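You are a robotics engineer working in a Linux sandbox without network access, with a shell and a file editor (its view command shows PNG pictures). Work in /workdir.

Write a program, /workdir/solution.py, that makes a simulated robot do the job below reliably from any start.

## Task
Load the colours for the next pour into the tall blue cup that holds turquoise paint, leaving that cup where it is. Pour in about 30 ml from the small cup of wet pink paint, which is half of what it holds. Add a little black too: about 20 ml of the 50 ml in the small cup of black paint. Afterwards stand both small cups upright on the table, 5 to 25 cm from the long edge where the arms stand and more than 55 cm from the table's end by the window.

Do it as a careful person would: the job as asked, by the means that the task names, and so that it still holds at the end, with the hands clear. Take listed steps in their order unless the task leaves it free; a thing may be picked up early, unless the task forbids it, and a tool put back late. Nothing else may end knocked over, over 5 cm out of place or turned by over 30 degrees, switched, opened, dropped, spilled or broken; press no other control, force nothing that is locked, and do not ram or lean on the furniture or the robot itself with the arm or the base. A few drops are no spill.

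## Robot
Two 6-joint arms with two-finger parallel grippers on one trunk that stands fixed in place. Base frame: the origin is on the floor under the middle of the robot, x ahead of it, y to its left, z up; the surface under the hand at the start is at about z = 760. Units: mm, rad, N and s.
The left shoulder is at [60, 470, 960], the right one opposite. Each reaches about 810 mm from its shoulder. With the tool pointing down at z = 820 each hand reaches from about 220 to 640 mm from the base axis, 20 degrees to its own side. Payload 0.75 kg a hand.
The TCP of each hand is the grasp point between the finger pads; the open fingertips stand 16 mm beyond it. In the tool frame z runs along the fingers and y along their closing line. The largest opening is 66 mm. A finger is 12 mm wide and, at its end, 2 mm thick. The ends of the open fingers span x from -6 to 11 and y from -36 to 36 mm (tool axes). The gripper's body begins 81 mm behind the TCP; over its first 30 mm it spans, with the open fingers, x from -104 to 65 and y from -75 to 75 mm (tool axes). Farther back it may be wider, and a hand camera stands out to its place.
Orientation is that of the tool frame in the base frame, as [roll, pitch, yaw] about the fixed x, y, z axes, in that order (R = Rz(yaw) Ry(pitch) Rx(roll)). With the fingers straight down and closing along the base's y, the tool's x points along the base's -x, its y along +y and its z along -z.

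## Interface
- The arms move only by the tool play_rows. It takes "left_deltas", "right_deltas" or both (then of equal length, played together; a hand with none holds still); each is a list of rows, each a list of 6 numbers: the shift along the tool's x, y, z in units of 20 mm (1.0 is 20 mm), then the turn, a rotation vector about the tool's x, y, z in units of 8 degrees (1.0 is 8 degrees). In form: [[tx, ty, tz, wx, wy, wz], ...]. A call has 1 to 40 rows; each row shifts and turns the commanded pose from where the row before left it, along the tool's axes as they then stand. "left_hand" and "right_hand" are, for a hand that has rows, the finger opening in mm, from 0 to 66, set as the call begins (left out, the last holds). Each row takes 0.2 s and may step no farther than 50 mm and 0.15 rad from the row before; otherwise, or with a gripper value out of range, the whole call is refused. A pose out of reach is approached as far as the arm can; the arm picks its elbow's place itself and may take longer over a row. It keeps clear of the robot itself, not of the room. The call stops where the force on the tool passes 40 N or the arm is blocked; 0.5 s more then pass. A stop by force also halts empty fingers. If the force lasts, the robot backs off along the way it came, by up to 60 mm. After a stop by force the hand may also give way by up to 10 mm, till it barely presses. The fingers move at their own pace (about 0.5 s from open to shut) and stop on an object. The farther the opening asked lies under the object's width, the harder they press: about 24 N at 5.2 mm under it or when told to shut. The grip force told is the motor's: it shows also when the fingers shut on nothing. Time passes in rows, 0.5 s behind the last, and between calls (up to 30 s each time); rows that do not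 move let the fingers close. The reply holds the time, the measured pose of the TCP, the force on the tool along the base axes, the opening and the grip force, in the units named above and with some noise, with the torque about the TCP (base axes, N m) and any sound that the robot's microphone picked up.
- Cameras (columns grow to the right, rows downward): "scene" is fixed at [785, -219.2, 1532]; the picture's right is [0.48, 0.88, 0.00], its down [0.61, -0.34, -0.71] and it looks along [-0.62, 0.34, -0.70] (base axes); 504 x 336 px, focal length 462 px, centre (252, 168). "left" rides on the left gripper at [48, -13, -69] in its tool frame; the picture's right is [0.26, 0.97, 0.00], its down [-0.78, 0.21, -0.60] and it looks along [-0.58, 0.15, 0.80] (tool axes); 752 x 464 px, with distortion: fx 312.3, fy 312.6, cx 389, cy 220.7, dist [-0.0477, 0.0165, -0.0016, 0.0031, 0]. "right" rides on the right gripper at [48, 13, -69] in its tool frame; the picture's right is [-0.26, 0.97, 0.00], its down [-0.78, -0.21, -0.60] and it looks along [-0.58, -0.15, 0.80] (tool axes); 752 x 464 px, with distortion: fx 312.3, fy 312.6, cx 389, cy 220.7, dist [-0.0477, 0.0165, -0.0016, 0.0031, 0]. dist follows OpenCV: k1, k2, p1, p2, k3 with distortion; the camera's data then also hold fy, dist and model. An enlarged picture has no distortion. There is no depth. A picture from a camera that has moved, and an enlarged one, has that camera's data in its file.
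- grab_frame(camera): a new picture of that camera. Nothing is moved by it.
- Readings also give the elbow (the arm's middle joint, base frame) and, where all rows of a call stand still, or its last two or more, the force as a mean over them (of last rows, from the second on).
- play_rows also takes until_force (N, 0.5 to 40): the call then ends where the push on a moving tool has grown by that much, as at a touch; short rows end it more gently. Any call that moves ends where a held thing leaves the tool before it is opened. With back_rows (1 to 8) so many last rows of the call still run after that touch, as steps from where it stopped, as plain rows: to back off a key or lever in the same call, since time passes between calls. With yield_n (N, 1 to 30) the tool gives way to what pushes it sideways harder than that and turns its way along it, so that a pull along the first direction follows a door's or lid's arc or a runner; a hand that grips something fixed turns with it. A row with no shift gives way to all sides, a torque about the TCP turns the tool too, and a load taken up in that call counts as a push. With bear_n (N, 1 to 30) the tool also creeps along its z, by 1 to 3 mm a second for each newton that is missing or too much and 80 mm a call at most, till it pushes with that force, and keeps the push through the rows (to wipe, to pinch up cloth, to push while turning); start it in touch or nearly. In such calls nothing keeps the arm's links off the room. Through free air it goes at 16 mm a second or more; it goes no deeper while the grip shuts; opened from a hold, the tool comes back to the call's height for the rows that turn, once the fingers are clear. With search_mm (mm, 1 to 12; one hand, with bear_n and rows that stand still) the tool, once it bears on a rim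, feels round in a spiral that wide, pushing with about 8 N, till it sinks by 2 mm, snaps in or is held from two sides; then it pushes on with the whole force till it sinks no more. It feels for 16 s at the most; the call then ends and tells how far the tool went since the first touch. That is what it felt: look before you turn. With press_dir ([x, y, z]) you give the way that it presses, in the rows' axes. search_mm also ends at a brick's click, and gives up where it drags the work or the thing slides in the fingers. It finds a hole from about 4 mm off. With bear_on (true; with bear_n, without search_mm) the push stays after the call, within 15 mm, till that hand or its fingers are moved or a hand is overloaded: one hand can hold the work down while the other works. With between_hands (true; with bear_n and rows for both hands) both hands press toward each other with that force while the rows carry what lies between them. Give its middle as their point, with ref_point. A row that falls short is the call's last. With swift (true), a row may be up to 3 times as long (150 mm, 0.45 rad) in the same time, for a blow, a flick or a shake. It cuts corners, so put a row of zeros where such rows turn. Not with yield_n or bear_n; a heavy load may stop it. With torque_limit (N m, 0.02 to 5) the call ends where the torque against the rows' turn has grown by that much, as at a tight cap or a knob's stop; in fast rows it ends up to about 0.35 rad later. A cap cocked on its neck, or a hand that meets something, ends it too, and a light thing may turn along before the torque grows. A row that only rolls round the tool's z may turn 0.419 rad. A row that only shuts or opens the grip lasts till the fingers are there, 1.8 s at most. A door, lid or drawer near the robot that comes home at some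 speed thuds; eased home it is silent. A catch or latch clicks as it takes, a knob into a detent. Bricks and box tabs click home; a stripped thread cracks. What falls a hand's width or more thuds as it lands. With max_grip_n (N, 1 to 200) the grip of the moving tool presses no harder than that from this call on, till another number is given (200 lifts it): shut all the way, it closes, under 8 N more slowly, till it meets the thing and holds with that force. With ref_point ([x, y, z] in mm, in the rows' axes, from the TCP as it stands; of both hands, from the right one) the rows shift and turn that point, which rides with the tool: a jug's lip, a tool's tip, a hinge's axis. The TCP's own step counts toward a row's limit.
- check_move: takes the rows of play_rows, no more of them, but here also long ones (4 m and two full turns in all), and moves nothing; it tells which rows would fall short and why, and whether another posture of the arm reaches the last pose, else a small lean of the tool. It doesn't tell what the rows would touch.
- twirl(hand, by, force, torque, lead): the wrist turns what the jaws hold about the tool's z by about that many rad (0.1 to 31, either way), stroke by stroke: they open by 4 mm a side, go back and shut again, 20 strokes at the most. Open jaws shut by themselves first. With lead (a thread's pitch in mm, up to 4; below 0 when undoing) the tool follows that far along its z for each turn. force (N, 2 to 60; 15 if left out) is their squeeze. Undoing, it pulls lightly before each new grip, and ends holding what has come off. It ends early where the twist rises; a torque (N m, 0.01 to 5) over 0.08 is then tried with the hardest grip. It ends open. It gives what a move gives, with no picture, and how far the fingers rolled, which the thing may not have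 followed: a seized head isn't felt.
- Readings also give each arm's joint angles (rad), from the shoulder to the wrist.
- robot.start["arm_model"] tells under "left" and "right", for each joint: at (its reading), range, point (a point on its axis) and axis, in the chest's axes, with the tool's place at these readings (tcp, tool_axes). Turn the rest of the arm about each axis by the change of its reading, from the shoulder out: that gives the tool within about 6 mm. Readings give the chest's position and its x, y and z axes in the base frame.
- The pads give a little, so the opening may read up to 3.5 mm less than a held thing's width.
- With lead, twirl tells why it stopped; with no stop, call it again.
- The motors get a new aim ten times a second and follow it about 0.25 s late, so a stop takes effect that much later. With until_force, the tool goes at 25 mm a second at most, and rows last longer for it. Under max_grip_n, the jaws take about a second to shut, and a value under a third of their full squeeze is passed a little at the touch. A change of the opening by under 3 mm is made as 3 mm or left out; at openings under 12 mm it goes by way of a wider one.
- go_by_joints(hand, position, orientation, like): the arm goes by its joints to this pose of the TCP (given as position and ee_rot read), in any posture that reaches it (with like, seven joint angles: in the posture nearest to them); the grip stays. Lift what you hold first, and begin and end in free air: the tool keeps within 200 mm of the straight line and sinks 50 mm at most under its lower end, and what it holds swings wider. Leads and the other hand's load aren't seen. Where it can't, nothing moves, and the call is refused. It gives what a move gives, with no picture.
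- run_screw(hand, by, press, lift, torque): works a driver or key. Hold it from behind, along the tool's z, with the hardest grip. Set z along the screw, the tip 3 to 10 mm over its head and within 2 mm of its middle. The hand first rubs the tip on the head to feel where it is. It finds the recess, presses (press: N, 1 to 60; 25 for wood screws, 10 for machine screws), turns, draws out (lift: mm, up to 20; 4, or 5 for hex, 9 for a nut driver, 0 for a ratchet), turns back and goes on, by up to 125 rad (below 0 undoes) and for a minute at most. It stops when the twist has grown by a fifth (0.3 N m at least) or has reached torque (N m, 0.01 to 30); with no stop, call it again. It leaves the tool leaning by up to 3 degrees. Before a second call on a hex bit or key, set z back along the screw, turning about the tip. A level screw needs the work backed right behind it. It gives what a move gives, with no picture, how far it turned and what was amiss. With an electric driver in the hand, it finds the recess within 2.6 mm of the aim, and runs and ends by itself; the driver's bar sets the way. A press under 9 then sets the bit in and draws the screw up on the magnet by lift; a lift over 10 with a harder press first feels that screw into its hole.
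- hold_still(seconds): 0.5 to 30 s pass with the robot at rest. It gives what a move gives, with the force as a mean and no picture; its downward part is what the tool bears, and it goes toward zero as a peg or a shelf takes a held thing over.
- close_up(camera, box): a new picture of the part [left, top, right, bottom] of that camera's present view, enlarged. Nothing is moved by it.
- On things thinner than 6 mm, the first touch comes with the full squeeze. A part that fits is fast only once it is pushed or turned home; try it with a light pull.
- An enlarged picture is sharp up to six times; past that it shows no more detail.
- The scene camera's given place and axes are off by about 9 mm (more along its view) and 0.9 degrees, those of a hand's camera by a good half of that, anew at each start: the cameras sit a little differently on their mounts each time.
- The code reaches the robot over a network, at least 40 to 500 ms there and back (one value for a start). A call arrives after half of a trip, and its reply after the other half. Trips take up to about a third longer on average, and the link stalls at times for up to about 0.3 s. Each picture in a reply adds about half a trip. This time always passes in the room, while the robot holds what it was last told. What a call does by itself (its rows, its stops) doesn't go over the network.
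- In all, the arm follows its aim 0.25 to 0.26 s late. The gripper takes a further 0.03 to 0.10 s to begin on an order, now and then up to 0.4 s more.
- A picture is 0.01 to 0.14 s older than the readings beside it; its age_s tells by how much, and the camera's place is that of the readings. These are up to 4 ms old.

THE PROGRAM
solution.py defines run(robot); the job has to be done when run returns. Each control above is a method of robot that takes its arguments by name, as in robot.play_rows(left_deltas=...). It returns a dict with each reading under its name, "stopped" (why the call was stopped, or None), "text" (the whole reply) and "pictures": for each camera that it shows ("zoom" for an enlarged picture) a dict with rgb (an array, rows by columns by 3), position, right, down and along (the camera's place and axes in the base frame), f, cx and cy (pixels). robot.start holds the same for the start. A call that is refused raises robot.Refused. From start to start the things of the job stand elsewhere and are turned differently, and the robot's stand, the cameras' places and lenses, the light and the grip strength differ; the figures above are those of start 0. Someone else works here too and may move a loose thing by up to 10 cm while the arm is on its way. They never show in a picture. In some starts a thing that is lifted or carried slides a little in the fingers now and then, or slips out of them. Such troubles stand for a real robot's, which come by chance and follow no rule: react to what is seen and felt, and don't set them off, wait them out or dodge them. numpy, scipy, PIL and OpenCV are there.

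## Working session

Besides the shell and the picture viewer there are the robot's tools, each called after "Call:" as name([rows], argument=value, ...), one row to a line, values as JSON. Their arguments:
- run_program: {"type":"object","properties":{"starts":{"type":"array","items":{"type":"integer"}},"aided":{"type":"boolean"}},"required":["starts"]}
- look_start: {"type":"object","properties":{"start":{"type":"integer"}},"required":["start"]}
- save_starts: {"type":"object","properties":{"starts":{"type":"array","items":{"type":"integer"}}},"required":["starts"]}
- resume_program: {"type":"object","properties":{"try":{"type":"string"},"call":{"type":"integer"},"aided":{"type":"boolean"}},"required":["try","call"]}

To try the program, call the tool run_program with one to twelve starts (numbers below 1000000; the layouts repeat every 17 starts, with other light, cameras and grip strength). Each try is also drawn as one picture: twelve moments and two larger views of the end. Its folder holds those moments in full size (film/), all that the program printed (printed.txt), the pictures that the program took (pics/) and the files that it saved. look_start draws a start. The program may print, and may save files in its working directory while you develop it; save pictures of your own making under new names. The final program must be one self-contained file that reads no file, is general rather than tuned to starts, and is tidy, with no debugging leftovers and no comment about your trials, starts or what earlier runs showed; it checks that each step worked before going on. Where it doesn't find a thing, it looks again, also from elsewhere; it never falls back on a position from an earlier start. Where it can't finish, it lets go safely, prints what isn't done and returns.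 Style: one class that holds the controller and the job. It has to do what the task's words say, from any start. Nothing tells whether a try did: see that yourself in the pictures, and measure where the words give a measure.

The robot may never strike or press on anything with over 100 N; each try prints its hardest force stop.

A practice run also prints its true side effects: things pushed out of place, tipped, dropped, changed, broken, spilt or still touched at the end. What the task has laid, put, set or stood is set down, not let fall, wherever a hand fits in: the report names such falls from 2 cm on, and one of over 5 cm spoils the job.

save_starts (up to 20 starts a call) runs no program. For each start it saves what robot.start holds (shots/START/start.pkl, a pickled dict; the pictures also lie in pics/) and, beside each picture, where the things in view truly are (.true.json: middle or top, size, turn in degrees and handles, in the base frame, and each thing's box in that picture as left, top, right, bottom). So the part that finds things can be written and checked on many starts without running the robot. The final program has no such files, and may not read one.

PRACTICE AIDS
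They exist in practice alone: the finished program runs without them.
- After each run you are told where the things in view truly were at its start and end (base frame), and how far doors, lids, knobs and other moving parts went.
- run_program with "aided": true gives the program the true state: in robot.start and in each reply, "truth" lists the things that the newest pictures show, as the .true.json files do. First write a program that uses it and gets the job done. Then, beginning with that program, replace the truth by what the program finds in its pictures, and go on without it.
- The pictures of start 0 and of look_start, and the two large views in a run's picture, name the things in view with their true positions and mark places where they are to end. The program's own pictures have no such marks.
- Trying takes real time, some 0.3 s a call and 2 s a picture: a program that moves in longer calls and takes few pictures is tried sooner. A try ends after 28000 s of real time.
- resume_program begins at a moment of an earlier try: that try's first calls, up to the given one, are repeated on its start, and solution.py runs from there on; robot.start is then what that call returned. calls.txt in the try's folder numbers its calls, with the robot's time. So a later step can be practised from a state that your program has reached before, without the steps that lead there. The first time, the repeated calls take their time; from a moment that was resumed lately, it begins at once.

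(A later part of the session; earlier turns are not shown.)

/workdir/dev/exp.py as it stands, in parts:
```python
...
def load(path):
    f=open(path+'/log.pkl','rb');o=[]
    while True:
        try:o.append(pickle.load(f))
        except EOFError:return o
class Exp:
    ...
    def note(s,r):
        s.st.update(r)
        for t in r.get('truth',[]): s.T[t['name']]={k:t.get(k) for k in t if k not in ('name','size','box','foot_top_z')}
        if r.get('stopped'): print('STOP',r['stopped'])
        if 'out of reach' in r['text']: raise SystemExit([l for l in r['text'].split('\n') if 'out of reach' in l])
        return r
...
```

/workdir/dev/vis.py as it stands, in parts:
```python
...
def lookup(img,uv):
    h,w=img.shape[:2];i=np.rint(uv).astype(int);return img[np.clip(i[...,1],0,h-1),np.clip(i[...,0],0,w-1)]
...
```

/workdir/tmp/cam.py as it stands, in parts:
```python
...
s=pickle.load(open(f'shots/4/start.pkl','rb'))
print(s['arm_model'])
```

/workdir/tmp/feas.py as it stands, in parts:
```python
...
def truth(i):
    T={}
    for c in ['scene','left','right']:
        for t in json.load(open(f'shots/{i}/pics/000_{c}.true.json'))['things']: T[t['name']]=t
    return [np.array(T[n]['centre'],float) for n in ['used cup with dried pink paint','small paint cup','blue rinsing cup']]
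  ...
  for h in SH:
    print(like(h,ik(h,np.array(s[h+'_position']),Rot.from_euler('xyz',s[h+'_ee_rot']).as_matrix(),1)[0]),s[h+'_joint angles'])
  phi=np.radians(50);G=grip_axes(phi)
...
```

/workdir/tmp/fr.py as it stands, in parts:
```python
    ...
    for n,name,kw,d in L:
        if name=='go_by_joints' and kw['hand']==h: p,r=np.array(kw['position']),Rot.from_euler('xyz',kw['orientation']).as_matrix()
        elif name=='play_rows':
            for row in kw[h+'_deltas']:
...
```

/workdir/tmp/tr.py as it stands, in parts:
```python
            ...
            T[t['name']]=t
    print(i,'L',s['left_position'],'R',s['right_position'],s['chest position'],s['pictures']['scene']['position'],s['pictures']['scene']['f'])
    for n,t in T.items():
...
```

View /workdir/tmp/a.png

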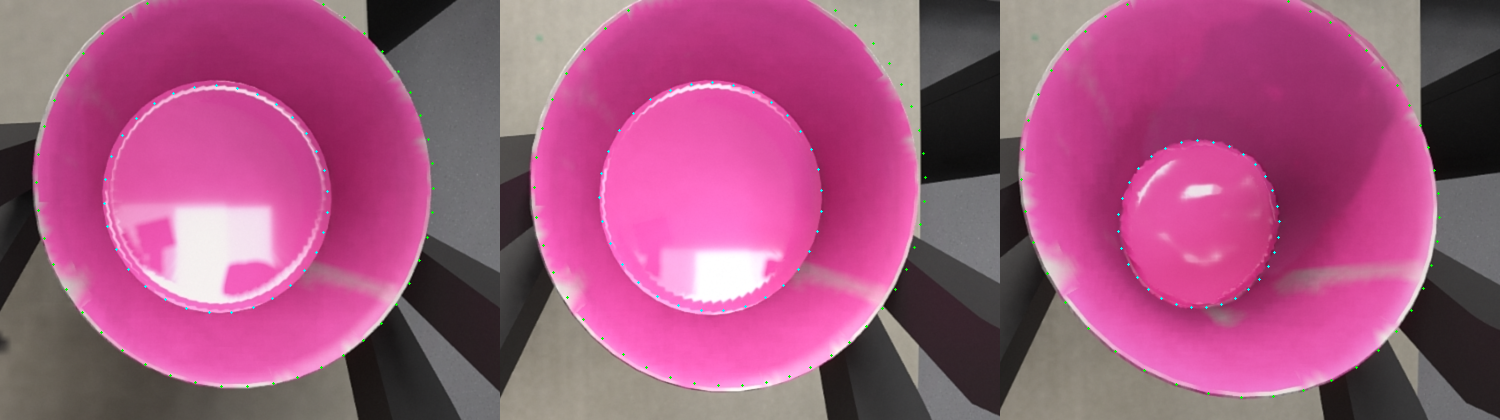

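```bash
cd /workdir; cat > dev/p0_head.py <<'E'
"""Pours measured amounts of pink and black paint into the tall blue cup.

Each small cup is gripped from the side with the hand camera above it, so that the camera
sees the paint's edge on the cup's wall. That edge tells how much has been poured.
"""
import itertools
from types import SimpleNamespace

import cv2
import numpy as np
from scipy.optimize import brentq, least_squares
from scipy.spatial.transform import Rotation

UP = np.array([0.0, 0.0, 1.0])
TABLE_Z = 760.0

# Cups: outer radius at the rim, outer radius at the foot, height (mm).
CUPS = {"pink": (31.0, 21.0, 60.0), "black": (28.0, 19.0, 55.0),
        "blue": (44.0, 31.0, 110.0), "white": (41.0, 28.0, 95.0)}
WALL, FLOOR = 0.6, 1.0
AMOUNTS = {"pink": 30.0, "black": 20.0}    # ml to pour, in this order
FROM_EDGE = (50.0, 250.0)                  # where the small cups are to stand
FROM_END = 550.0

# The arm: link lengths, and the upper arm's lean at zero. Angles have the right arm's signs.
UPPER_ARM, FOREARM, WRIST, LEAN = 305.9, 300.0, 200.0, 0.1958
# How far a joint's command has to lead the joint before it moves down or up (rad).
LEAD_DOWN = np.array([-4, -24, -18, -5, -1, -5]) / 1000
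LEAD_UP = np.array([4, -4, 0, 5, 8, 5]) / 1000
STAND = np.array([[-220.0, -620.0, 770.0], [180.0, 620.0, 838.0]])    # the plate under the arms
CLUTTER_HEIGHT = 250.0

OPEN = 66.0
GRIP_FORCE = 10.0
GRIP_DEPTH = 25.0                          # of the TCP under the rim
PAD_MIDDLE = 4.5                           # of the fingers along the tool's x
CARRY_HEIGHT = 150.0                       # of a carried cup's foot over the table
LIP_PAST_MIDDLE = 0.0
POUR_GAP = 20.0                            # between the blue rim and what is over it
TILTS = np.radians([0, 10, 20, 30, 38, 46, 54, 62, 68])


class PaintLoader:
    """Controller and job."""

    class Trouble(Exception):
        """A step didn't work."""

    def __init__(self, robot):
        self.robot = robot
        self.state = dict(robot.start)
        chest = np.array(self.state["chest position"])
        model = self.state["arm_model"]
        self.shoulder = {hand: chest + model[hand]["point"][1] for hand in model}
        self.limits = np.array(model["right"]["range"])[[0, 1, 3, 4, 5, 6]].T
        self.command = {hand: self.pose(hand) for hand in model}
        self.mount = {}          # hand: true place of its camera less the told one, tool axes
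        self.rims = {}           # cup: middle of its rim
        self.clutter = None      # distance to the tall things, on a grid over the table
        self.edge = None         # the table's long edge and its end
        self.poured = dict.fromkeys(AMOUNTS, 0.0)

    # ------------------------------------------------------------------ geometry

    @staticmethod
    def turn(axis, angle):
        """Rotation matrices about the base's x (0), y (1) or z (2)."""
        angle = np.asarray(angle, float)
        vector = angle.reshape(-1, 1) * np.eye(3)[axis]
        return Rotation.from_rotvec(vector).as_matrix().reshape(angle.shape + (3, 3))

    @staticmethod
    def heading(angle):
        angle = np.asarray(angle, float)
        return np.stack([np.cos(angle), np.sin(angle), np.zeros_like(angle)], -1)

    @staticmethod
    def unit(vector):
        return vector / (np.linalg.norm(vector, axis=-1, keepdims=True) + 1e-12)

    @staticmethod
    def grid(*axes):
        return np.stack(np.meshgrid(*axes, indexing="ij"), -1).reshape(-1, len(axes))

    def onto(self, a, b):
        """The smallest rotation that takes direction a to direction b."""
        cross = np.cross(a, b)
        angle = np.arctan2(np.linalg.norm(cross), a @ b)
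        return Rotation.from_rotvec(self.unit(cross) * angle).as_matrix()

    def inverse(self, hand, places, axes, branch):
        """Joint angles for tool poses; branch is the sign of the wrist's bend."""
        reach = places - WRIST * axes[..., 2] - self.shoulder[hand]
        span = np.linalg.norm(reach, axis=-1)
        swing = np.arctan2(reach[..., 1], reach[..., 0])
        bend = np.arccos(np.clip((span**2 - UPPER_ARM**2 - FOREARM**2) / (2 * UPPER_ARM * FOREARM), -1, 1))
        lean = (np.arctan2(np.hypot(reach[..., 0], reach[..., 1]), reach[..., 2])
                - np.arctan2(FOREARM * np.sin(bend), UPPER_ARM + FOREARM * np.cos(bend)))
        rest = np.swapaxes(self.turn(2, swing) @ self.turn(1, lean + bend), -1, -2) @ axes
        return np.stack([swing, lean - LEAN, bend + LEAN,
                         np.arctan2(branch * rest[..., 1, 2], branch * rest[..., 0, 2]),
                         branch * np.arccos(np.clip(rest[..., 2, 2], -1, 1)),
                         np.arctan2(branch * rest[..., 2, 1], -branch * rest[..., 2, 0])], -1)

    def forward(self, hand, q):
        """TCP, tool axes and elbow for joint angles."""
        swing = self.turn(2, q[..., 0])
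        elbow = self.shoulder[hand] + UPPER_ARM * (swing @ self.turn(1, q[..., 1] + LEAN))[..., 2]
        forearm = swing @ self.turn(1, q[..., 1] + q[..., 2])
        axes = forearm @ self.turn(2, q[..., 3]) @ self.turn(1, q[..., 4]) @ self.turn(2, q[..., 5])
        return elbow + FOREARM * forearm[..., 2] + WRIST * axes[..., 2], axes, elbow

    @staticmethod
    def bore(kind, depth):
        """Inner radius of a cup at a depth under its rim."""
        top, foot, height = CUPS[kind]
        return top - WALL - (top - foot) * depth / height

    def volume(self, kind, depth):
        """Millilitres in an upright cup whose paint stands that far under the rim."""
        bottom = CUPS[kind][2] - FLOOR
        a, b = self.bore(kind, depth), self.bore(kind, bottom)
        return np.pi * (bottom - depth) * (a * a + a * b + b * b) / 3000

    def kept(self, kind, tilt):
        """Millilitres that stay behind the lip of a tilted cup."""
        bottom = CUPS[kind][2] - FLOOR
        depth = (np.arange(100) + 0.5) * bottom / 100
        radius = self.bore(kind, depth)
        dry = np.clip((self.bore(kind, 0) - depth / np.tan(tilt)) / radius, -1, 1)
        return np.mean(radius**2 * (np.arccos(dry) - dry * np.sqrt(1 - dry**2))) * bottom / 1000

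    def tilt_keeping(self, kind, millilitres):
        return brentq(lambda tilt: self.kept(kind, tilt) - np.clip(millilitres, 3, 100), 0.05, 1.5)

E
cat > dev/p1_arm.py <<'E'
    # ------------------------------------------------------------------ the arms

    def act(self, name, **arguments):
        try:
            reply = getattr(self.robot, name)(**arguments)
        except self.robot.Refused as refusal:
            raise self.Trouble(f"{name} was refused: {refusal}") from None
        self.state.update(reply)
        return reply

    def pose(self, hand):
        return (np.array(self.state[hand + "_position"], float),
                Rotation.from_euler("xyz", self.state[hand + "_ee_rot"]).as_matrix())

    def branch(self, hand):
        return 1 if self.state[hand + "_joint angles"][5] >= 0 else -1

    @staticmethod
    def rows(start, places, axes):
        """The steps of play_rows that lead from a pose through these poses."""
        places = np.concatenate([start[0][None], places])
        axes = np.concatenate([start[1][None], axes])
        back = np.swapaxes(axes[:-1], 1, 2)
        shifts = (back @ np.diff(places, axis=0)[..., None])[..., 0]
        turns = np.degrees(Rotation.from_matrix(back @ axes[1:]).as_rotvec())
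        return np.hstack([shifts / 20, turns / 8]).tolist()

    def play(self, hand, rows, **options):
        for first in range(0, len(rows), 40):
            reply = self.act("play_rows", **{hand + "_deltas": rows[first:first + 40]}, **options)
            if reply["stopped"] or "out of reach" in reply["text"]:
                self.command[hand] = self.pose(hand)
                raise self.Trouble(f"the {hand} hand didn't get there: {reply['stopped'] or 'out of reach'}")

    def follow(self, hand, places, axes, speed=100.0, spin=25.0):
        """Moves through poses at so many mm and degrees a second, leading each joint by its friction."""
        here = self.pose(hand)
        places = np.concatenate([here[0][None], np.reshape(places, (-1, 3))])
        axes = np.concatenate([here[1][None], np.reshape(axes, (-1, 3, 3))])
        turns = Rotation.from_matrix(np.swapaxes(axes[:-1], 1, 2) @ axes[1:]).as_rotvec()
        seconds = np.maximum(np.linalg.norm(np.diff(places, axis=0), axis=1) / speed,
                             np.degrees(np.linalg.norm(turns, axis=1)) / spin)
        seconds = np.concatenate([[0], np.cumsum(seconds + 1e-6)])
        count = int(np.ceil(seconds[-1] / 0.2)) + 1
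        pace = np.minimum(np.minimum(np.arange(count), np.arange(count)[::-1]) + 1, 2)
        at = np.interp(np.cumsum(pace) / pace.sum() * seconds[-1], seconds, np.arange(len(seconds)))
        leg = np.minimum(at.astype(int), len(turns) - 1)
        part = (at - leg)[:, None]
        branch = self.branch(hand)
        wanted = self.inverse(hand, places[leg] + part * (places[leg + 1] - places[leg]),
                              axes[leg] @ Rotation.from_rotvec(part * turns[leg]).as_matrix(), branch)
        before = self.inverse(hand, *here, branch)
        lead = np.clip(self.inverse(hand, *self.command[hand], branch) - before, -0.08, 0.08)
        commands = []
        for q in wanted:
            needed = np.where(q > before, np.maximum(lead, LEAD_UP), np.minimum(lead, LEAD_DOWN))
            lead = lead + (needed - lead) * np.minimum(np.abs(q - before) / 0.004, 0.7)
            commands.append(q + lead)
            before = q
        places, axes, _ = self.forward(hand, np.array(commands))
        rows = self.rows(self.command[hand], places, axes)
        self.command[hand] = (places[-1], axes[-1])
        self.play(hand, rows)

    def settle(self, hand, place, axes, within=2.0, tries=4):
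        """Corrects what the soft joints have left over."""
        for _ in range(tries):
            here, facing = self.pose(hand)
            off = Rotation.from_matrix(facing.T @ axes).magnitude()
            if np.linalg.norm(here - place) < within and off < 0.006 * within:
                return
            self.follow(hand, place, axes, speed=40.0)

    def swing(self, hand, place, axes, branch=1):
        """Takes an empty hand to a pose high over the table, in any posture."""
        q = self.inverse(hand, place, axes, branch)
        if hand == "left":
            q = q * [-1, 1, 1, -1, 1, -1]
        reply = self.act("go_by_joints", hand=hand, position=place.tolist(), like=np.insert(q, 2, 0).tolist(),
                         orientation=Rotation.from_matrix(axes).as_euler("xyz").tolist())
        self.command[hand] = (place, axes)
        if reply["stopped"]:
            self.command[hand] = self.pose(hand)
            raise self.Trouble(f"the {hand} arm was stopped: {reply['stopped']}")

    def park(self, hand):
        place, axes = self.shoulder[hand] + [220, 0, 150], self.turn(1, np.pi)
        if np.linalg.norm(self.pose(hand)[0] - place) > 30:
            self.swing(hand, place, axes)

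    def fingers(self, hand, opening, rows=4):
        self.play(hand, [[0.0] * 6] * rows, **{hand + "_hand": float(opening)}, max_grip_n=GRIP_FORCE)

    def wait(self, seconds):
        self.act("hold_still", seconds=float(seconds))

E
cat > dev/p3_plan.py <<'E'
    # ------------------------------------------------------------------ planning

    @staticmethod
    def hand_balls(opening):
        """The gripper as balls in the tool frame: x, y, z, radius. The fingers come first."""
        finger = [(1, 12, 5), (5, -5, 9), (10, -28, 14), (16, -52, 20), (14, -72, 20)]
        balls = [(PAD_MIDDLE, side * (opening / 2 + out), z, r) for side in (-1, 1) for out, z, r in finger]
        balls += [(x, y, -96, 20) for x in (-18, 25) for y in (-57, -20, 20, 57)]
        balls += [(48, 0, -82, 24), (-82, -10, -104, 26), (-82, 10, -104, 26), (-45, 0, -130, 28),
                  (0, 0, -140, 40), (0, 0, -WRIST, 40)]
        return np.array(balls, float)

    def cup_balls(self, grip):
        """The held cup's wall as small balls in the tool frame."""
        top, foot, height = CUPS[grip.kind]
        share, angle = self.grid(np.linspace(0, 1, 4), np.arange(12) * np.pi / 6).T
        wall = (top + (foot - top) * share)[:, None] * self.heading(angle) - np.outer(share * height, UP)
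        return np.column_stack([(wall - grip.place) @ grip.axes, np.ones(len(wall))])

    def planned_grip(self, kind, hand, slope, branch):
        """A grip: the tool's place and axes in the cup's frame, whose origin is the rim's middle."""
        c, s = np.cos(slope), np.sin(slope)
        axes = np.array([[s, 0, c], [0, -1, 0], [c, 0, -s]])
        return SimpleNamespace(kind=kind, hand=hand, branch=branch, axes=axes,
                               place=-GRIP_DEPTH * UP - PAD_MIDDLE * axes[:, 0])

    @staticmethod
    def holding(grip, rims, frames):
        """Tool poses that put the cup's rim and frame there."""
        places = rims + frames @ grip.place
        return places, np.broadcast_to(frames @ grip.axes, places.shape + (3,))

    def room(self, points, radii, ignore):
        """How far these balls stay from the robot's stand, the cups and the clutter."""
        gap = np.linalg.norm(np.maximum(np.maximum(STAND[0] - points, points - STAND[1]), 0), axis=-1)
        posts = [(rim, CUPS[kind][0]) for kind, rim in self.rims.items() if kind not in ignore]
        posts += [(shoulder, 100.0) for shoulder in self.shoulder.values()]
        for top, radius in posts:
            aside = np.hypot(points[..., 0] - top[0], points[..., 1] - top[1]) - radius
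            gap = np.minimum(gap, np.hypot(np.maximum(aside, 0), np.maximum(points[..., 2] - top[2], 0)))
        if self.clutter is not None:
            aside = self.lookup(self.clutter.distance, self.on_table(points) / self.clutter.cell - self.clutter.corner)
            gap = np.minimum(gap, np.hypot(aside, np.maximum(points[..., 2] - TABLE_Z - CLUTTER_HEIGHT, 0)))
        return (gap - radii).min(-1)

    def ease(self, grip, places, axes, loaded, ignore=()):
        """How comfortable paths (..., poses) are: under 0 impossible, 1 with room to spare everywhere."""
        q = self.inverse(grip.hand, places, axes, grip.branch)
        free = np.minimum(q - self.limits[0], self.limits[1] - q).min(-1)
        ease = np.minimum((free - 0.08) / 0.35, (np.abs(q[..., 4]) - 0.18) / 0.35)
        ease = np.minimum(ease, (q[..., 2] - LEAN - 0.25) / 0.5).min(-1)
        ease = np.where(np.abs(np.diff(q, axis=-2)).max((-1, -2), initial=0) > 1.6, -1.0, ease)
        possible = ease > 0
        balls = np.vstack([self.hand_balls(54), self.cup_balls(grip)]) if loaded else self.hand_balls(OPEN)
        places, axes = places[possible], axes[possible]
        wrist = places - WRIST * axes[..., 2]
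        elbow = self.forward(grip.hand, q[possible])[2]
        forearm = wrist[..., None, :] + np.array([[0.2], [0.4], [0.6]]) * (elbow - wrist)[..., None, :]
        points = np.concatenate([places[..., None, :] + balls[:, :3] @ np.swapaxes(axes, -1, -2), forearm], -2)
        gap = self.room(points, np.append(balls[:, 3], [30] * 3), (grip.kind, *ignore)).min(-1)
        ease[possible] = np.minimum(ease[possible], np.maximum((gap - 6) / 30, -0.5))
        return np.minimum(ease, 1 + 0.1 * (ease - 1))

    def approach(self, grip, rim, yaw):
        """Poses of the open hand on its way to a standing cup, from high over it to round it."""
        frames = self.turn(2, yaw)[..., None, :, :]
        stages = np.array([[-15, 0, 270], [-15, 0, 150], [-25, 0, 70], [-26, 0, 4], [0, 0, 0]], float)
        places, axes = self.holding(grip, rim[..., None, :] + (frames @ stages[..., None])[..., 0], frames)
        reach = (places - WRIST * axes[..., 2] - self.shoulder[grip.hand])[..., 0, :]
        out = np.linalg.norm(reach[..., :2], axis=-1, keepdims=True)
        excess = np.maximum(out - np.sqrt(550**2 - reach[..., 2:]**2), 0)
        places[..., 0, :2] -= reach[..., :2] / out * excess
        return places, axes

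    def carry(self, grip, start, yaw, end, end_yaw):
        """Poses that take an upright cup from one place and yaw to another at carrying height."""
        share = np.linspace(0, 1, 9)
        rims = start + share[:, None] * (end - start)
        rims[:, 2] = TABLE_Z + CARRY_HEIGHT + CUPS[grip.kind][2]
        turned = (end_yaw - yaw + np.pi) % (2 * np.pi) - np.pi
        return self.holding(grip, rims, self.turn(2, yaw + share * turned))

    def pouring(self, grip, blue, yaw, side, tilts):
        """Poses that tilt the cup over the blue one; side is the lip's angle in the cup's frame."""
        lip = CUPS[grip.kind][0] * self.heading(side)
        balls = np.vstack([self.hand_balls(54), self.cup_balls(grip)])
        frames = self.turn(1, TILTS) @ self.turn(2, -side)
        points = (grip.place + balls[:, :3] @ grip.axes.T - lip) @ np.swapaxes(frames, 1, 2)
        aside = np.maximum(np.hypot(points[..., 0] + LIP_PAST_MIDDLE, points[..., 1]) - CUPS["blue"][0] - 5, 0)
        over = (balls[:, 3] + POUR_GAP)**2 - aside**2
        heights = np.where(over > 0, np.sqrt(np.abs(over)) - points[..., 2], 0).max(1)
        heights = np.interp(tilts, TILTS, np.maximum.accumulate(heights[::-1])[::-1])
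        way = np.asarray(yaw + side)[..., None]
        frames = self.turn(2, way) @ self.turn(1, tilts) @ self.turn(2, -side)
        lips = blue + LIP_PAST_MIDDLE * self.heading(way) + heights[:, None] * UP
        return self.holding(grip, lips - frames @ lip, frames)

    def plan_pour(self, grip, rim, yaws, merits):
        """The best way to pour from a cup taken up at one of these yaws: merit, yaw, pouring yaw, side."""
        blue, options = self.rims["blue"], []
        turns = np.radians(np.arange(-180, 180, 5))
        for side in np.radians([-120, -105, -90, -75, -45, -30, -15, 0, 15, 30, 45, 75, 90, 105, 120]):
            ease = self.ease(grip, *self.pouring(grip, blue, turns, side, TILTS), True, ["blue"])
            for i, j in itertools.product(np.flatnonzero(merits > 0), np.flatnonzero(ease > 0)):
                turned = abs((turns[j] - yaws[i] + np.pi) % (2 * np.pi) - np.pi)
                worst = min(merits[i], ease[j])
                merit = np.sqrt(worst) + 0.1 * (merits[i] + ease[j]) - 0.05 * turned - 0.1 * abs(side)
                options.append((merit, worst, yaws[i], turns[j], side))
        best = None
        for merit, worst, yaw, turn, side in sorted(options, reverse=True)[:400]:
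            if best and merit <= best[0]:
                break
            places, axes = self.carry(grip, rim, yaw, blue - CUPS[grip.kind][0] * self.heading(turn + side), turn)
            ease = self.ease(grip, places[None], axes[None], True)[0]
            if ease > 0:
                merit -= max(np.sqrt(worst) - np.sqrt(ease), 0)
                best = max(best or (-np.inf,), (merit, yaw, turn, side))
        return best

    def plan_pick(self, kind):
        """The best grip and yaw for taking up a cup in order to pour from it."""
        rim, plans = self.rims[kind], []
        yaws = np.radians(np.arange(-180, 180, 7.5))
        for hand, slope, branch in itertools.product(self.shoulder, (48, 54, 60), (1, -1)):
            grip = self.planned_grip(kind, hand, np.radians(slope), branch)
            merits = self.ease(grip, *self.approach(grip, rim, yaws), False)
            plan = self.plan_pour(grip, rim, yaws, merits) if merits.max() > 0 else None
            if plan:
                plans.append((plan[0] - 0.01 * abs(slope - 54), grip, *plan[1:]))
        return sorted(plans, key=lambda plan: -plan[0])

E
cat > dev/build.sh <<'E'
cd /workdir/dev; cat p0_head.py p1_arm.py $(ls p2*.py 2>/dev/null) p3_plan.py $(ls p4*.py 2>/dev/null) > core.py
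E
sh dev/build.sh
cat > tmp/pl.py <<'E'
import sys,time;sys.path.insert(0,'dev');sys.path.insert(0,'tmp')
from core import *
from feas import truth
import pickle
for i in range(17):
    s=pickle.load(open(f'shots/{i}/start.pkl','rb'));j=PaintLoader(SimpleNamespace(start=s))
    for k,c in zip(('pink','black','blue'),truth(i)): j.rims[k]=np.array([c[0],c[1],760+CUPS[k][2]])
    for k in ('pink','black'):
        t=time.time();P=j.plan_pick(k)
        print(i,k,'%.1fs'%(time.time()-t),[(round(float(m),2),g.hand[0],round(np.degrees(np.arcsin(g.axes[0,0]))),g.branch,*[round(np.degrees(v)) for v in a]) for m,g,*a in P[:2]])
E
python3 tmp/pl.py
```

```text
0 pink 0.3s [(1.2, 'l', 54, 1, -120, -120, 0), (1.14, 'l', 60, 1, -120, -125, 0)]
0 black 0.3s [(1.05, 'l', 54, 1, -90, -90, -15), (0.99, 'l', 48, 1, -90, -90, -15)]
1 pink 0.2s [(1.12, 'l', 54, 1, -90, -85, -45), (1.07, 'l', 48, 1, -90, -90, -45)]
1 black 0.2s [(0.81, 'l', 54, 1, -38, -5, 45), (0.8, 'l', 48, 1, -38, -5, 45)]
2 pink 0.4s [(1.21, 'r', 54, 1, 45, 45, 0), (1.15, 'r', 48, 1, 45, 45, 0)]
2 black 0.4s [(1.21, 'r', 54, 1, -75, -75, 0), (1.15, 'r', 48, 1, -60, -60, 0)]
3 pink 0.3s [(1.21, 'l', 54, 1, -105, -105, 0), (1.15, 'l', 48, 1, -105, -105, 0)]
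3 black 0.3s [(1.2, 'l', 54, 1, -98, -100, 0), (1.14, 'l', 48, 1, -98, -100, 0)]
4 pink 0.5s [(1.22, 'l', 54, 1, -105, -105, 0), (1.16, 'l', 48, 1, -105, -105, 0)]
4 black 0.4s [(1.17, 'l', 54, 1, -98, -100, 0), (1.12, 'l', 48, 1, -98, -100, 0)]
5 pink 0.2s [(1.16, 'l', 54, 1, -90, -90, -30), (1.1, 'l', 48, 1, -90, -90, -30)]
5 black 0.2s [(1.15, 'l', 54, 1, -98, -95, -30), (1.09, 'l', 48, 1, -98, -95, -30)]
6 pink 0.1s [(0.4, 'l', 48, 1, -75, -60, 120), (0.39, 'l', 48, -1, -75, -65, 120)]
6 black 0.1s [(1.07, 'r', 48, 1, 82, 85, 45), (1.05, 'r', 54, 1, 82, 85, 45)]
7 pink 0.2s [(1.18, 'l', 54, 1, 30, 30, 15), (1.13, 'l', 48, 1, 30, 30, 15)]
7 black 0.2s [(1.18, 'l', 54, 1, -112, -110, -15), (1.12, 'l', 48, 1, -105, -105, -15)]
8 pink 0.1s [(1.12, 'l', 54, 1, -90, -85, -45), (1.08, 'l', 48, 1, -98, -95, -30)]
8 black 0.2s [(0.91, 'l', 54, 1, -30, 5, 45), (0.86, 'l', 48, 1, -30, 15, 30)]
9 pink 0.1s [(1.14, 'l', 54, 1, -90, -95, -30), (1.09, 'l', 48, 1, -82, -85, -30)]
9 black 0.2s [(1.06, 'l', 54, 1, -98, -100, -30), (1.02, 'l', 48, 1, -98, -95, -30)]
10 pink 0.2s [(1.19, 'l', 54, 1, -105, -105, -15), (1.13, 'l', 48, 1, -105, -105, -15)]
10 black 0.3s [(1.01, 'r', 48, 1, 98, 95, 45), (0.91, 'r', 54, 1, 98, 95, 45)]
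11 pink 0.4s [(1.22, 'l', 54, 1, -105, -105, 0), (1.16, 'l', 48, 1, -105, -105, 0)]
11 black 0.4s [(0.97, 'l', 60, 1, -135, -135, 0), (0.91, 'l', 54, 1, -135, -135, 0)]
12 pink 0.2s [(1.16, 'l', 54, 1, -105, -105, -30), (1.1, 'l', 48, 1, -105, -105, -30)]
12 black 0.3s [(1.13, 'r', 54, 1, 105, 105, 45), (1.1, 'r', 48, 1, 105, 105, 30)]
13 pink 0.1s [(1.13, 'l', 54, 1, -90, -90, -45), (1.09, 'l', 48, 1, -98, -100, -30)]
13 black 0.2s [(0.88, 'r', 48, 1, 90, 90, 45), (0.8, 'l', 48, 1, -38, 10, 30)]
14 pink 0.2s [(0.98, 'r', 54, 1, 90, 85, 45), (0.95, 'r', 48, 1, 90, 90, 45)]
14 black 0.1s [(1.11, 'r', 54, 1, -7, 0, -45), (1.07, 'r', 48, 1, 82, 85, 45)]
15 pink 0.3s [(0.75, 'l', 60, 1, 60, 40, 0), (0.73, 'l', 48, 1, -75, -75, -15)]
15 black 0.1s [(0.66, 'r', 48, 1, 0, 40, 120), (0.63, 'r', 54, 1, 0, 40, 120)]
16 pink 0.2s [(1.18, 'l', 54, 1, -98, -100, -15), (1.12, 'l', 48, 1, 30, 30, 15)]
16 black 0.2s [(1.12, 'l', 54, 1, -90, -90, -15), (1.02, 'l', 48, 1, -98, -100, -15)]
```

```bash
cd /workdir; ls; ls dev runs tmp; cat dev/build.sh; cat dev/p0_head.py
```

```text
dev
pics
runs
shots
solution.py
start0
tmp
dev:
__pycache__
build.sh
core.py
exp.py
kin.py
m.py
p0_head.py
p1_arm.py
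p3_plan.py
q.sh
vis.py

runs:
002_start1
003_start0
004_start0
005_start0
006_start0
007_start1
007_start11
007_start12
007_start13
007_start3
007_start6
007_start7
007_start9

tmp:
a.png
best.py
cam.py
feas.py
fing.py
fr.py
geo.py
lefts.png
mont.py
mont2.py
pl.py
rights.png
scenes0.png
scenes1.png
t1.py
t2.py
tips.py
tr.py
tri.py
cd /workdir/dev; cat p0_head.py p1_arm.py $(ls p2*.py 2>/dev/null) p3_plan.py $(ls p4*.py 2>/dev/null) > core.py
"""Pours measured amounts of pink and black paint into the tall blue cup.

Each small cup is gripped from the side with the hand camera above it, so that the camera
sees the paint's edge on the cup's wall. That edge tells how much has been poured.
"""
import itertools
from types import SimpleNamespace

import cv2
import numpy as np
from scipy.optimize import brentq, least_squares
from scipy.spatial.transform import Rotation

UP = np.array([0.0, 0.0, 1.0])
TABLE_Z = 760.0

# Cups: outer radius at the rim, outer radius at the foot, height (mm).
CUPS = {"pink": (31.0, 21.0, 60.0), "black": (28.0, 19.0, 55.0),
        "blue": (44.0, 31.0, 110.0), "white": (41.0, 28.0, 95.0)}
WALL, FLOOR = 0.6, 1.0
AMOUNTS = {"pink": 30.0, "black": 20.0}    # ml to pour, in this order
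FROM_EDGE = (50.0, 250.0)                  # where the small cups are to stand
FROM_END = 550.0

# The arm: link lengths, and the upper arm's lean at zero. Angles have the right arm's signs.
UPPER_ARM, FOREARM, WRIST, LEAN = 305.9, 300.0, 200.0, 0.1958
# How far a joint's command has to lead the joint before it moves down or up (rad).
LEAD_DOWN = np.array([-4, -24, -18, -5, -1, -5]) / 1000
LEAD_UP = np.array([4, -4, 0, 5, 8, 5]) / 1000
STAND = np.array([[-220.0, -620.0, 770.0], [180.0, 620.0, 838.0]])    # the plate under the arms
CLUTTER_HEIGHT = 250.0

OPEN = 66.0
GRIP_FORCE = 10.0
GRIP_DEPTH = 25.0                          # of the TCP under the rim
PAD_MIDDLE = 4.5                           # of the fingers along the tool's x
CARRY_HEIGHT = 150.0                       # of a carried cup's foot over the table
LIP_PAST_MIDDLE = 0.0
POUR_GAP = 20.0                            # between the blue rim and what is over it
TILTS = np.radians([0, 10, 20, 30, 38, 46, 54, 62, 68])


class PaintLoader:
    """Controller and job."""

    class Trouble(Exception):
        """A step didn't work."""

    def __init__(self, robot):
        self.robot = robot
        self.state = dict(robot.start)
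        chest = np.array(self.state["chest position"])
        model = self.state["arm_model"]
        self.shoulder = {hand: chest + model[hand]["point"][1] for hand in model}
        self.limits = np.array(model["right"]["range"])[[0, 1, 3, 4, 5, 6]].T
        self.command = {hand: self.pose(hand) for hand in model}
        self.mount = {}          # hand: true place of its camera less the told one, tool axes
        self.rims = {}           # cup: middle of its rim
        self.clutter = None      # distance to the tall things, on a grid over the table
        self.edge = None         # the table's long edge and its end
        self.poured = dict.fromkeys(AMOUNTS, 0.0)

    # ------------------------------------------------------------------ geometry

    @staticmethod
    def turn(axis, angle):
        """Rotation matrices about the base's x (0), y (1) or z (2)."""
        angle = np.asarray(angle, float)
        vector = angle.reshape(-1, 1) * np.eye(3)[axis]
        return Rotation.from_rotvec(vector).as_matrix().reshape(angle.shape + (3, 3))

    @staticmethod
    def heading(angle):
        angle = np.asarray(angle, float)
        return np.stack([np.cos(angle), np.sin(angle), np.zeros_like(angle)], -1)

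    @staticmethod
    def unit(vector):
        return vector / (np.linalg.norm(vector, axis=-1, keepdims=True) + 1e-12)

    @staticmethod
    def grid(*axes):
        return np.stack(np.meshgrid(*axes, indexing="ij"), -1).reshape(-1, len(axes))

    def onto(self, a, b):
        """The smallest rotation that takes direction a to direction b."""
        cross = np.cross(a, b)
        angle = np.arctan2(np.linalg.norm(cross), a @ b)
        return Rotation.from_rotvec(self.unit(cross) * angle).as_matrix()

    def inverse(self, hand, places, axes, branch):
        """Joint angles for tool poses; branch is the sign of the wrist's bend."""
        reach = places - WRIST * axes[..., 2] - self.shoulder[hand]
        span = np.linalg.norm(reach, axis=-1)
        swing = np.arctan2(reach[..., 1], reach[..., 0])
        bend = np.arccos(np.clip((span**2 - UPPER_ARM**2 - FOREARM**2) / (2 * UPPER_ARM * FOREARM), -1, 1))
        lean = (np.arctan2(np.hypot(reach[..., 0], reach[..., 1]), reach[..., 2])
                - np.arctan2(FOREARM * np.sin(bend), UPPER_ARM + FOREARM * np.cos(bend)))
        rest = np.swapaxes(self.turn(2, swing) @ self.turn(1, lean + bend), -1, -2) @ axes
        return np.stack([swing, lean - LEAN, bend + LEAN,
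                         np.arctan2(branch * rest[..., 1, 2], branch * rest[..., 0, 2]),
                         branch * np.arccos(np.clip(rest[..., 2, 2], -1, 1)),
                         np.arctan2(branch * rest[..., 2, 1], -branch * rest[..., 2, 0])], -1)

    def forward(self, hand, q):
        """TCP, tool axes and elbow for joint angles."""
        swing = self.turn(2, q[..., 0])
        elbow = self.shoulder[hand] + UPPER_ARM * (swing @ self.turn(1, q[..., 1] + LEAN))[..., 2]
        forearm = swing @ self.turn(1, q[..., 1] + q[..., 2])
        axes = forearm @ self.turn(2, q[..., 3]) @ self.turn(1, q[..., 4]) @ self.turn(2, q[..., 5])
        return elbow + FOREARM * forearm[..., 2] + WRIST * axes[..., 2], axes, elbow

    @staticmethod
    def bore(kind, depth):
        """Inner radius of a cup at a depth under its rim."""
        top, foot, height = CUPS[kind]
        return top - WALL - (top - foot) * depth / height

    def volume(self, kind, depth):
        """Millilitres in an upright cup whose paint stands that far under the rim."""
        bottom = CUPS[kind][2] - FLOOR
        a, b = self.bore(kind, depth), self.bore(kind, bottom)
        return np.pi * (bottom - depth) * (a * a + a * b + b * b) / 3000

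    def kept(self, kind, tilt):
        """Millilitres that stay behind the lip of a tilted cup."""
        bottom = CUPS[kind][2] - FLOOR
        depth = (np.arange(100) + 0.5) * bottom / 100
        radius = self.bore(kind, depth)
        dry = np.clip((self.bore(kind, 0) - depth / np.tan(tilt)) / radius, -1, 1)
        return np.mean(radius**2 * (np.arccos(dry) - dry * np.sqrt(1 - dry**2))) * bottom / 1000

    def tilt_keeping(self, kind, millilitres):
        return brentq(lambda tilt: self.kept(kind, tilt) - np.clip(millilitres, 3, 100), 0.05, 1.5)
```

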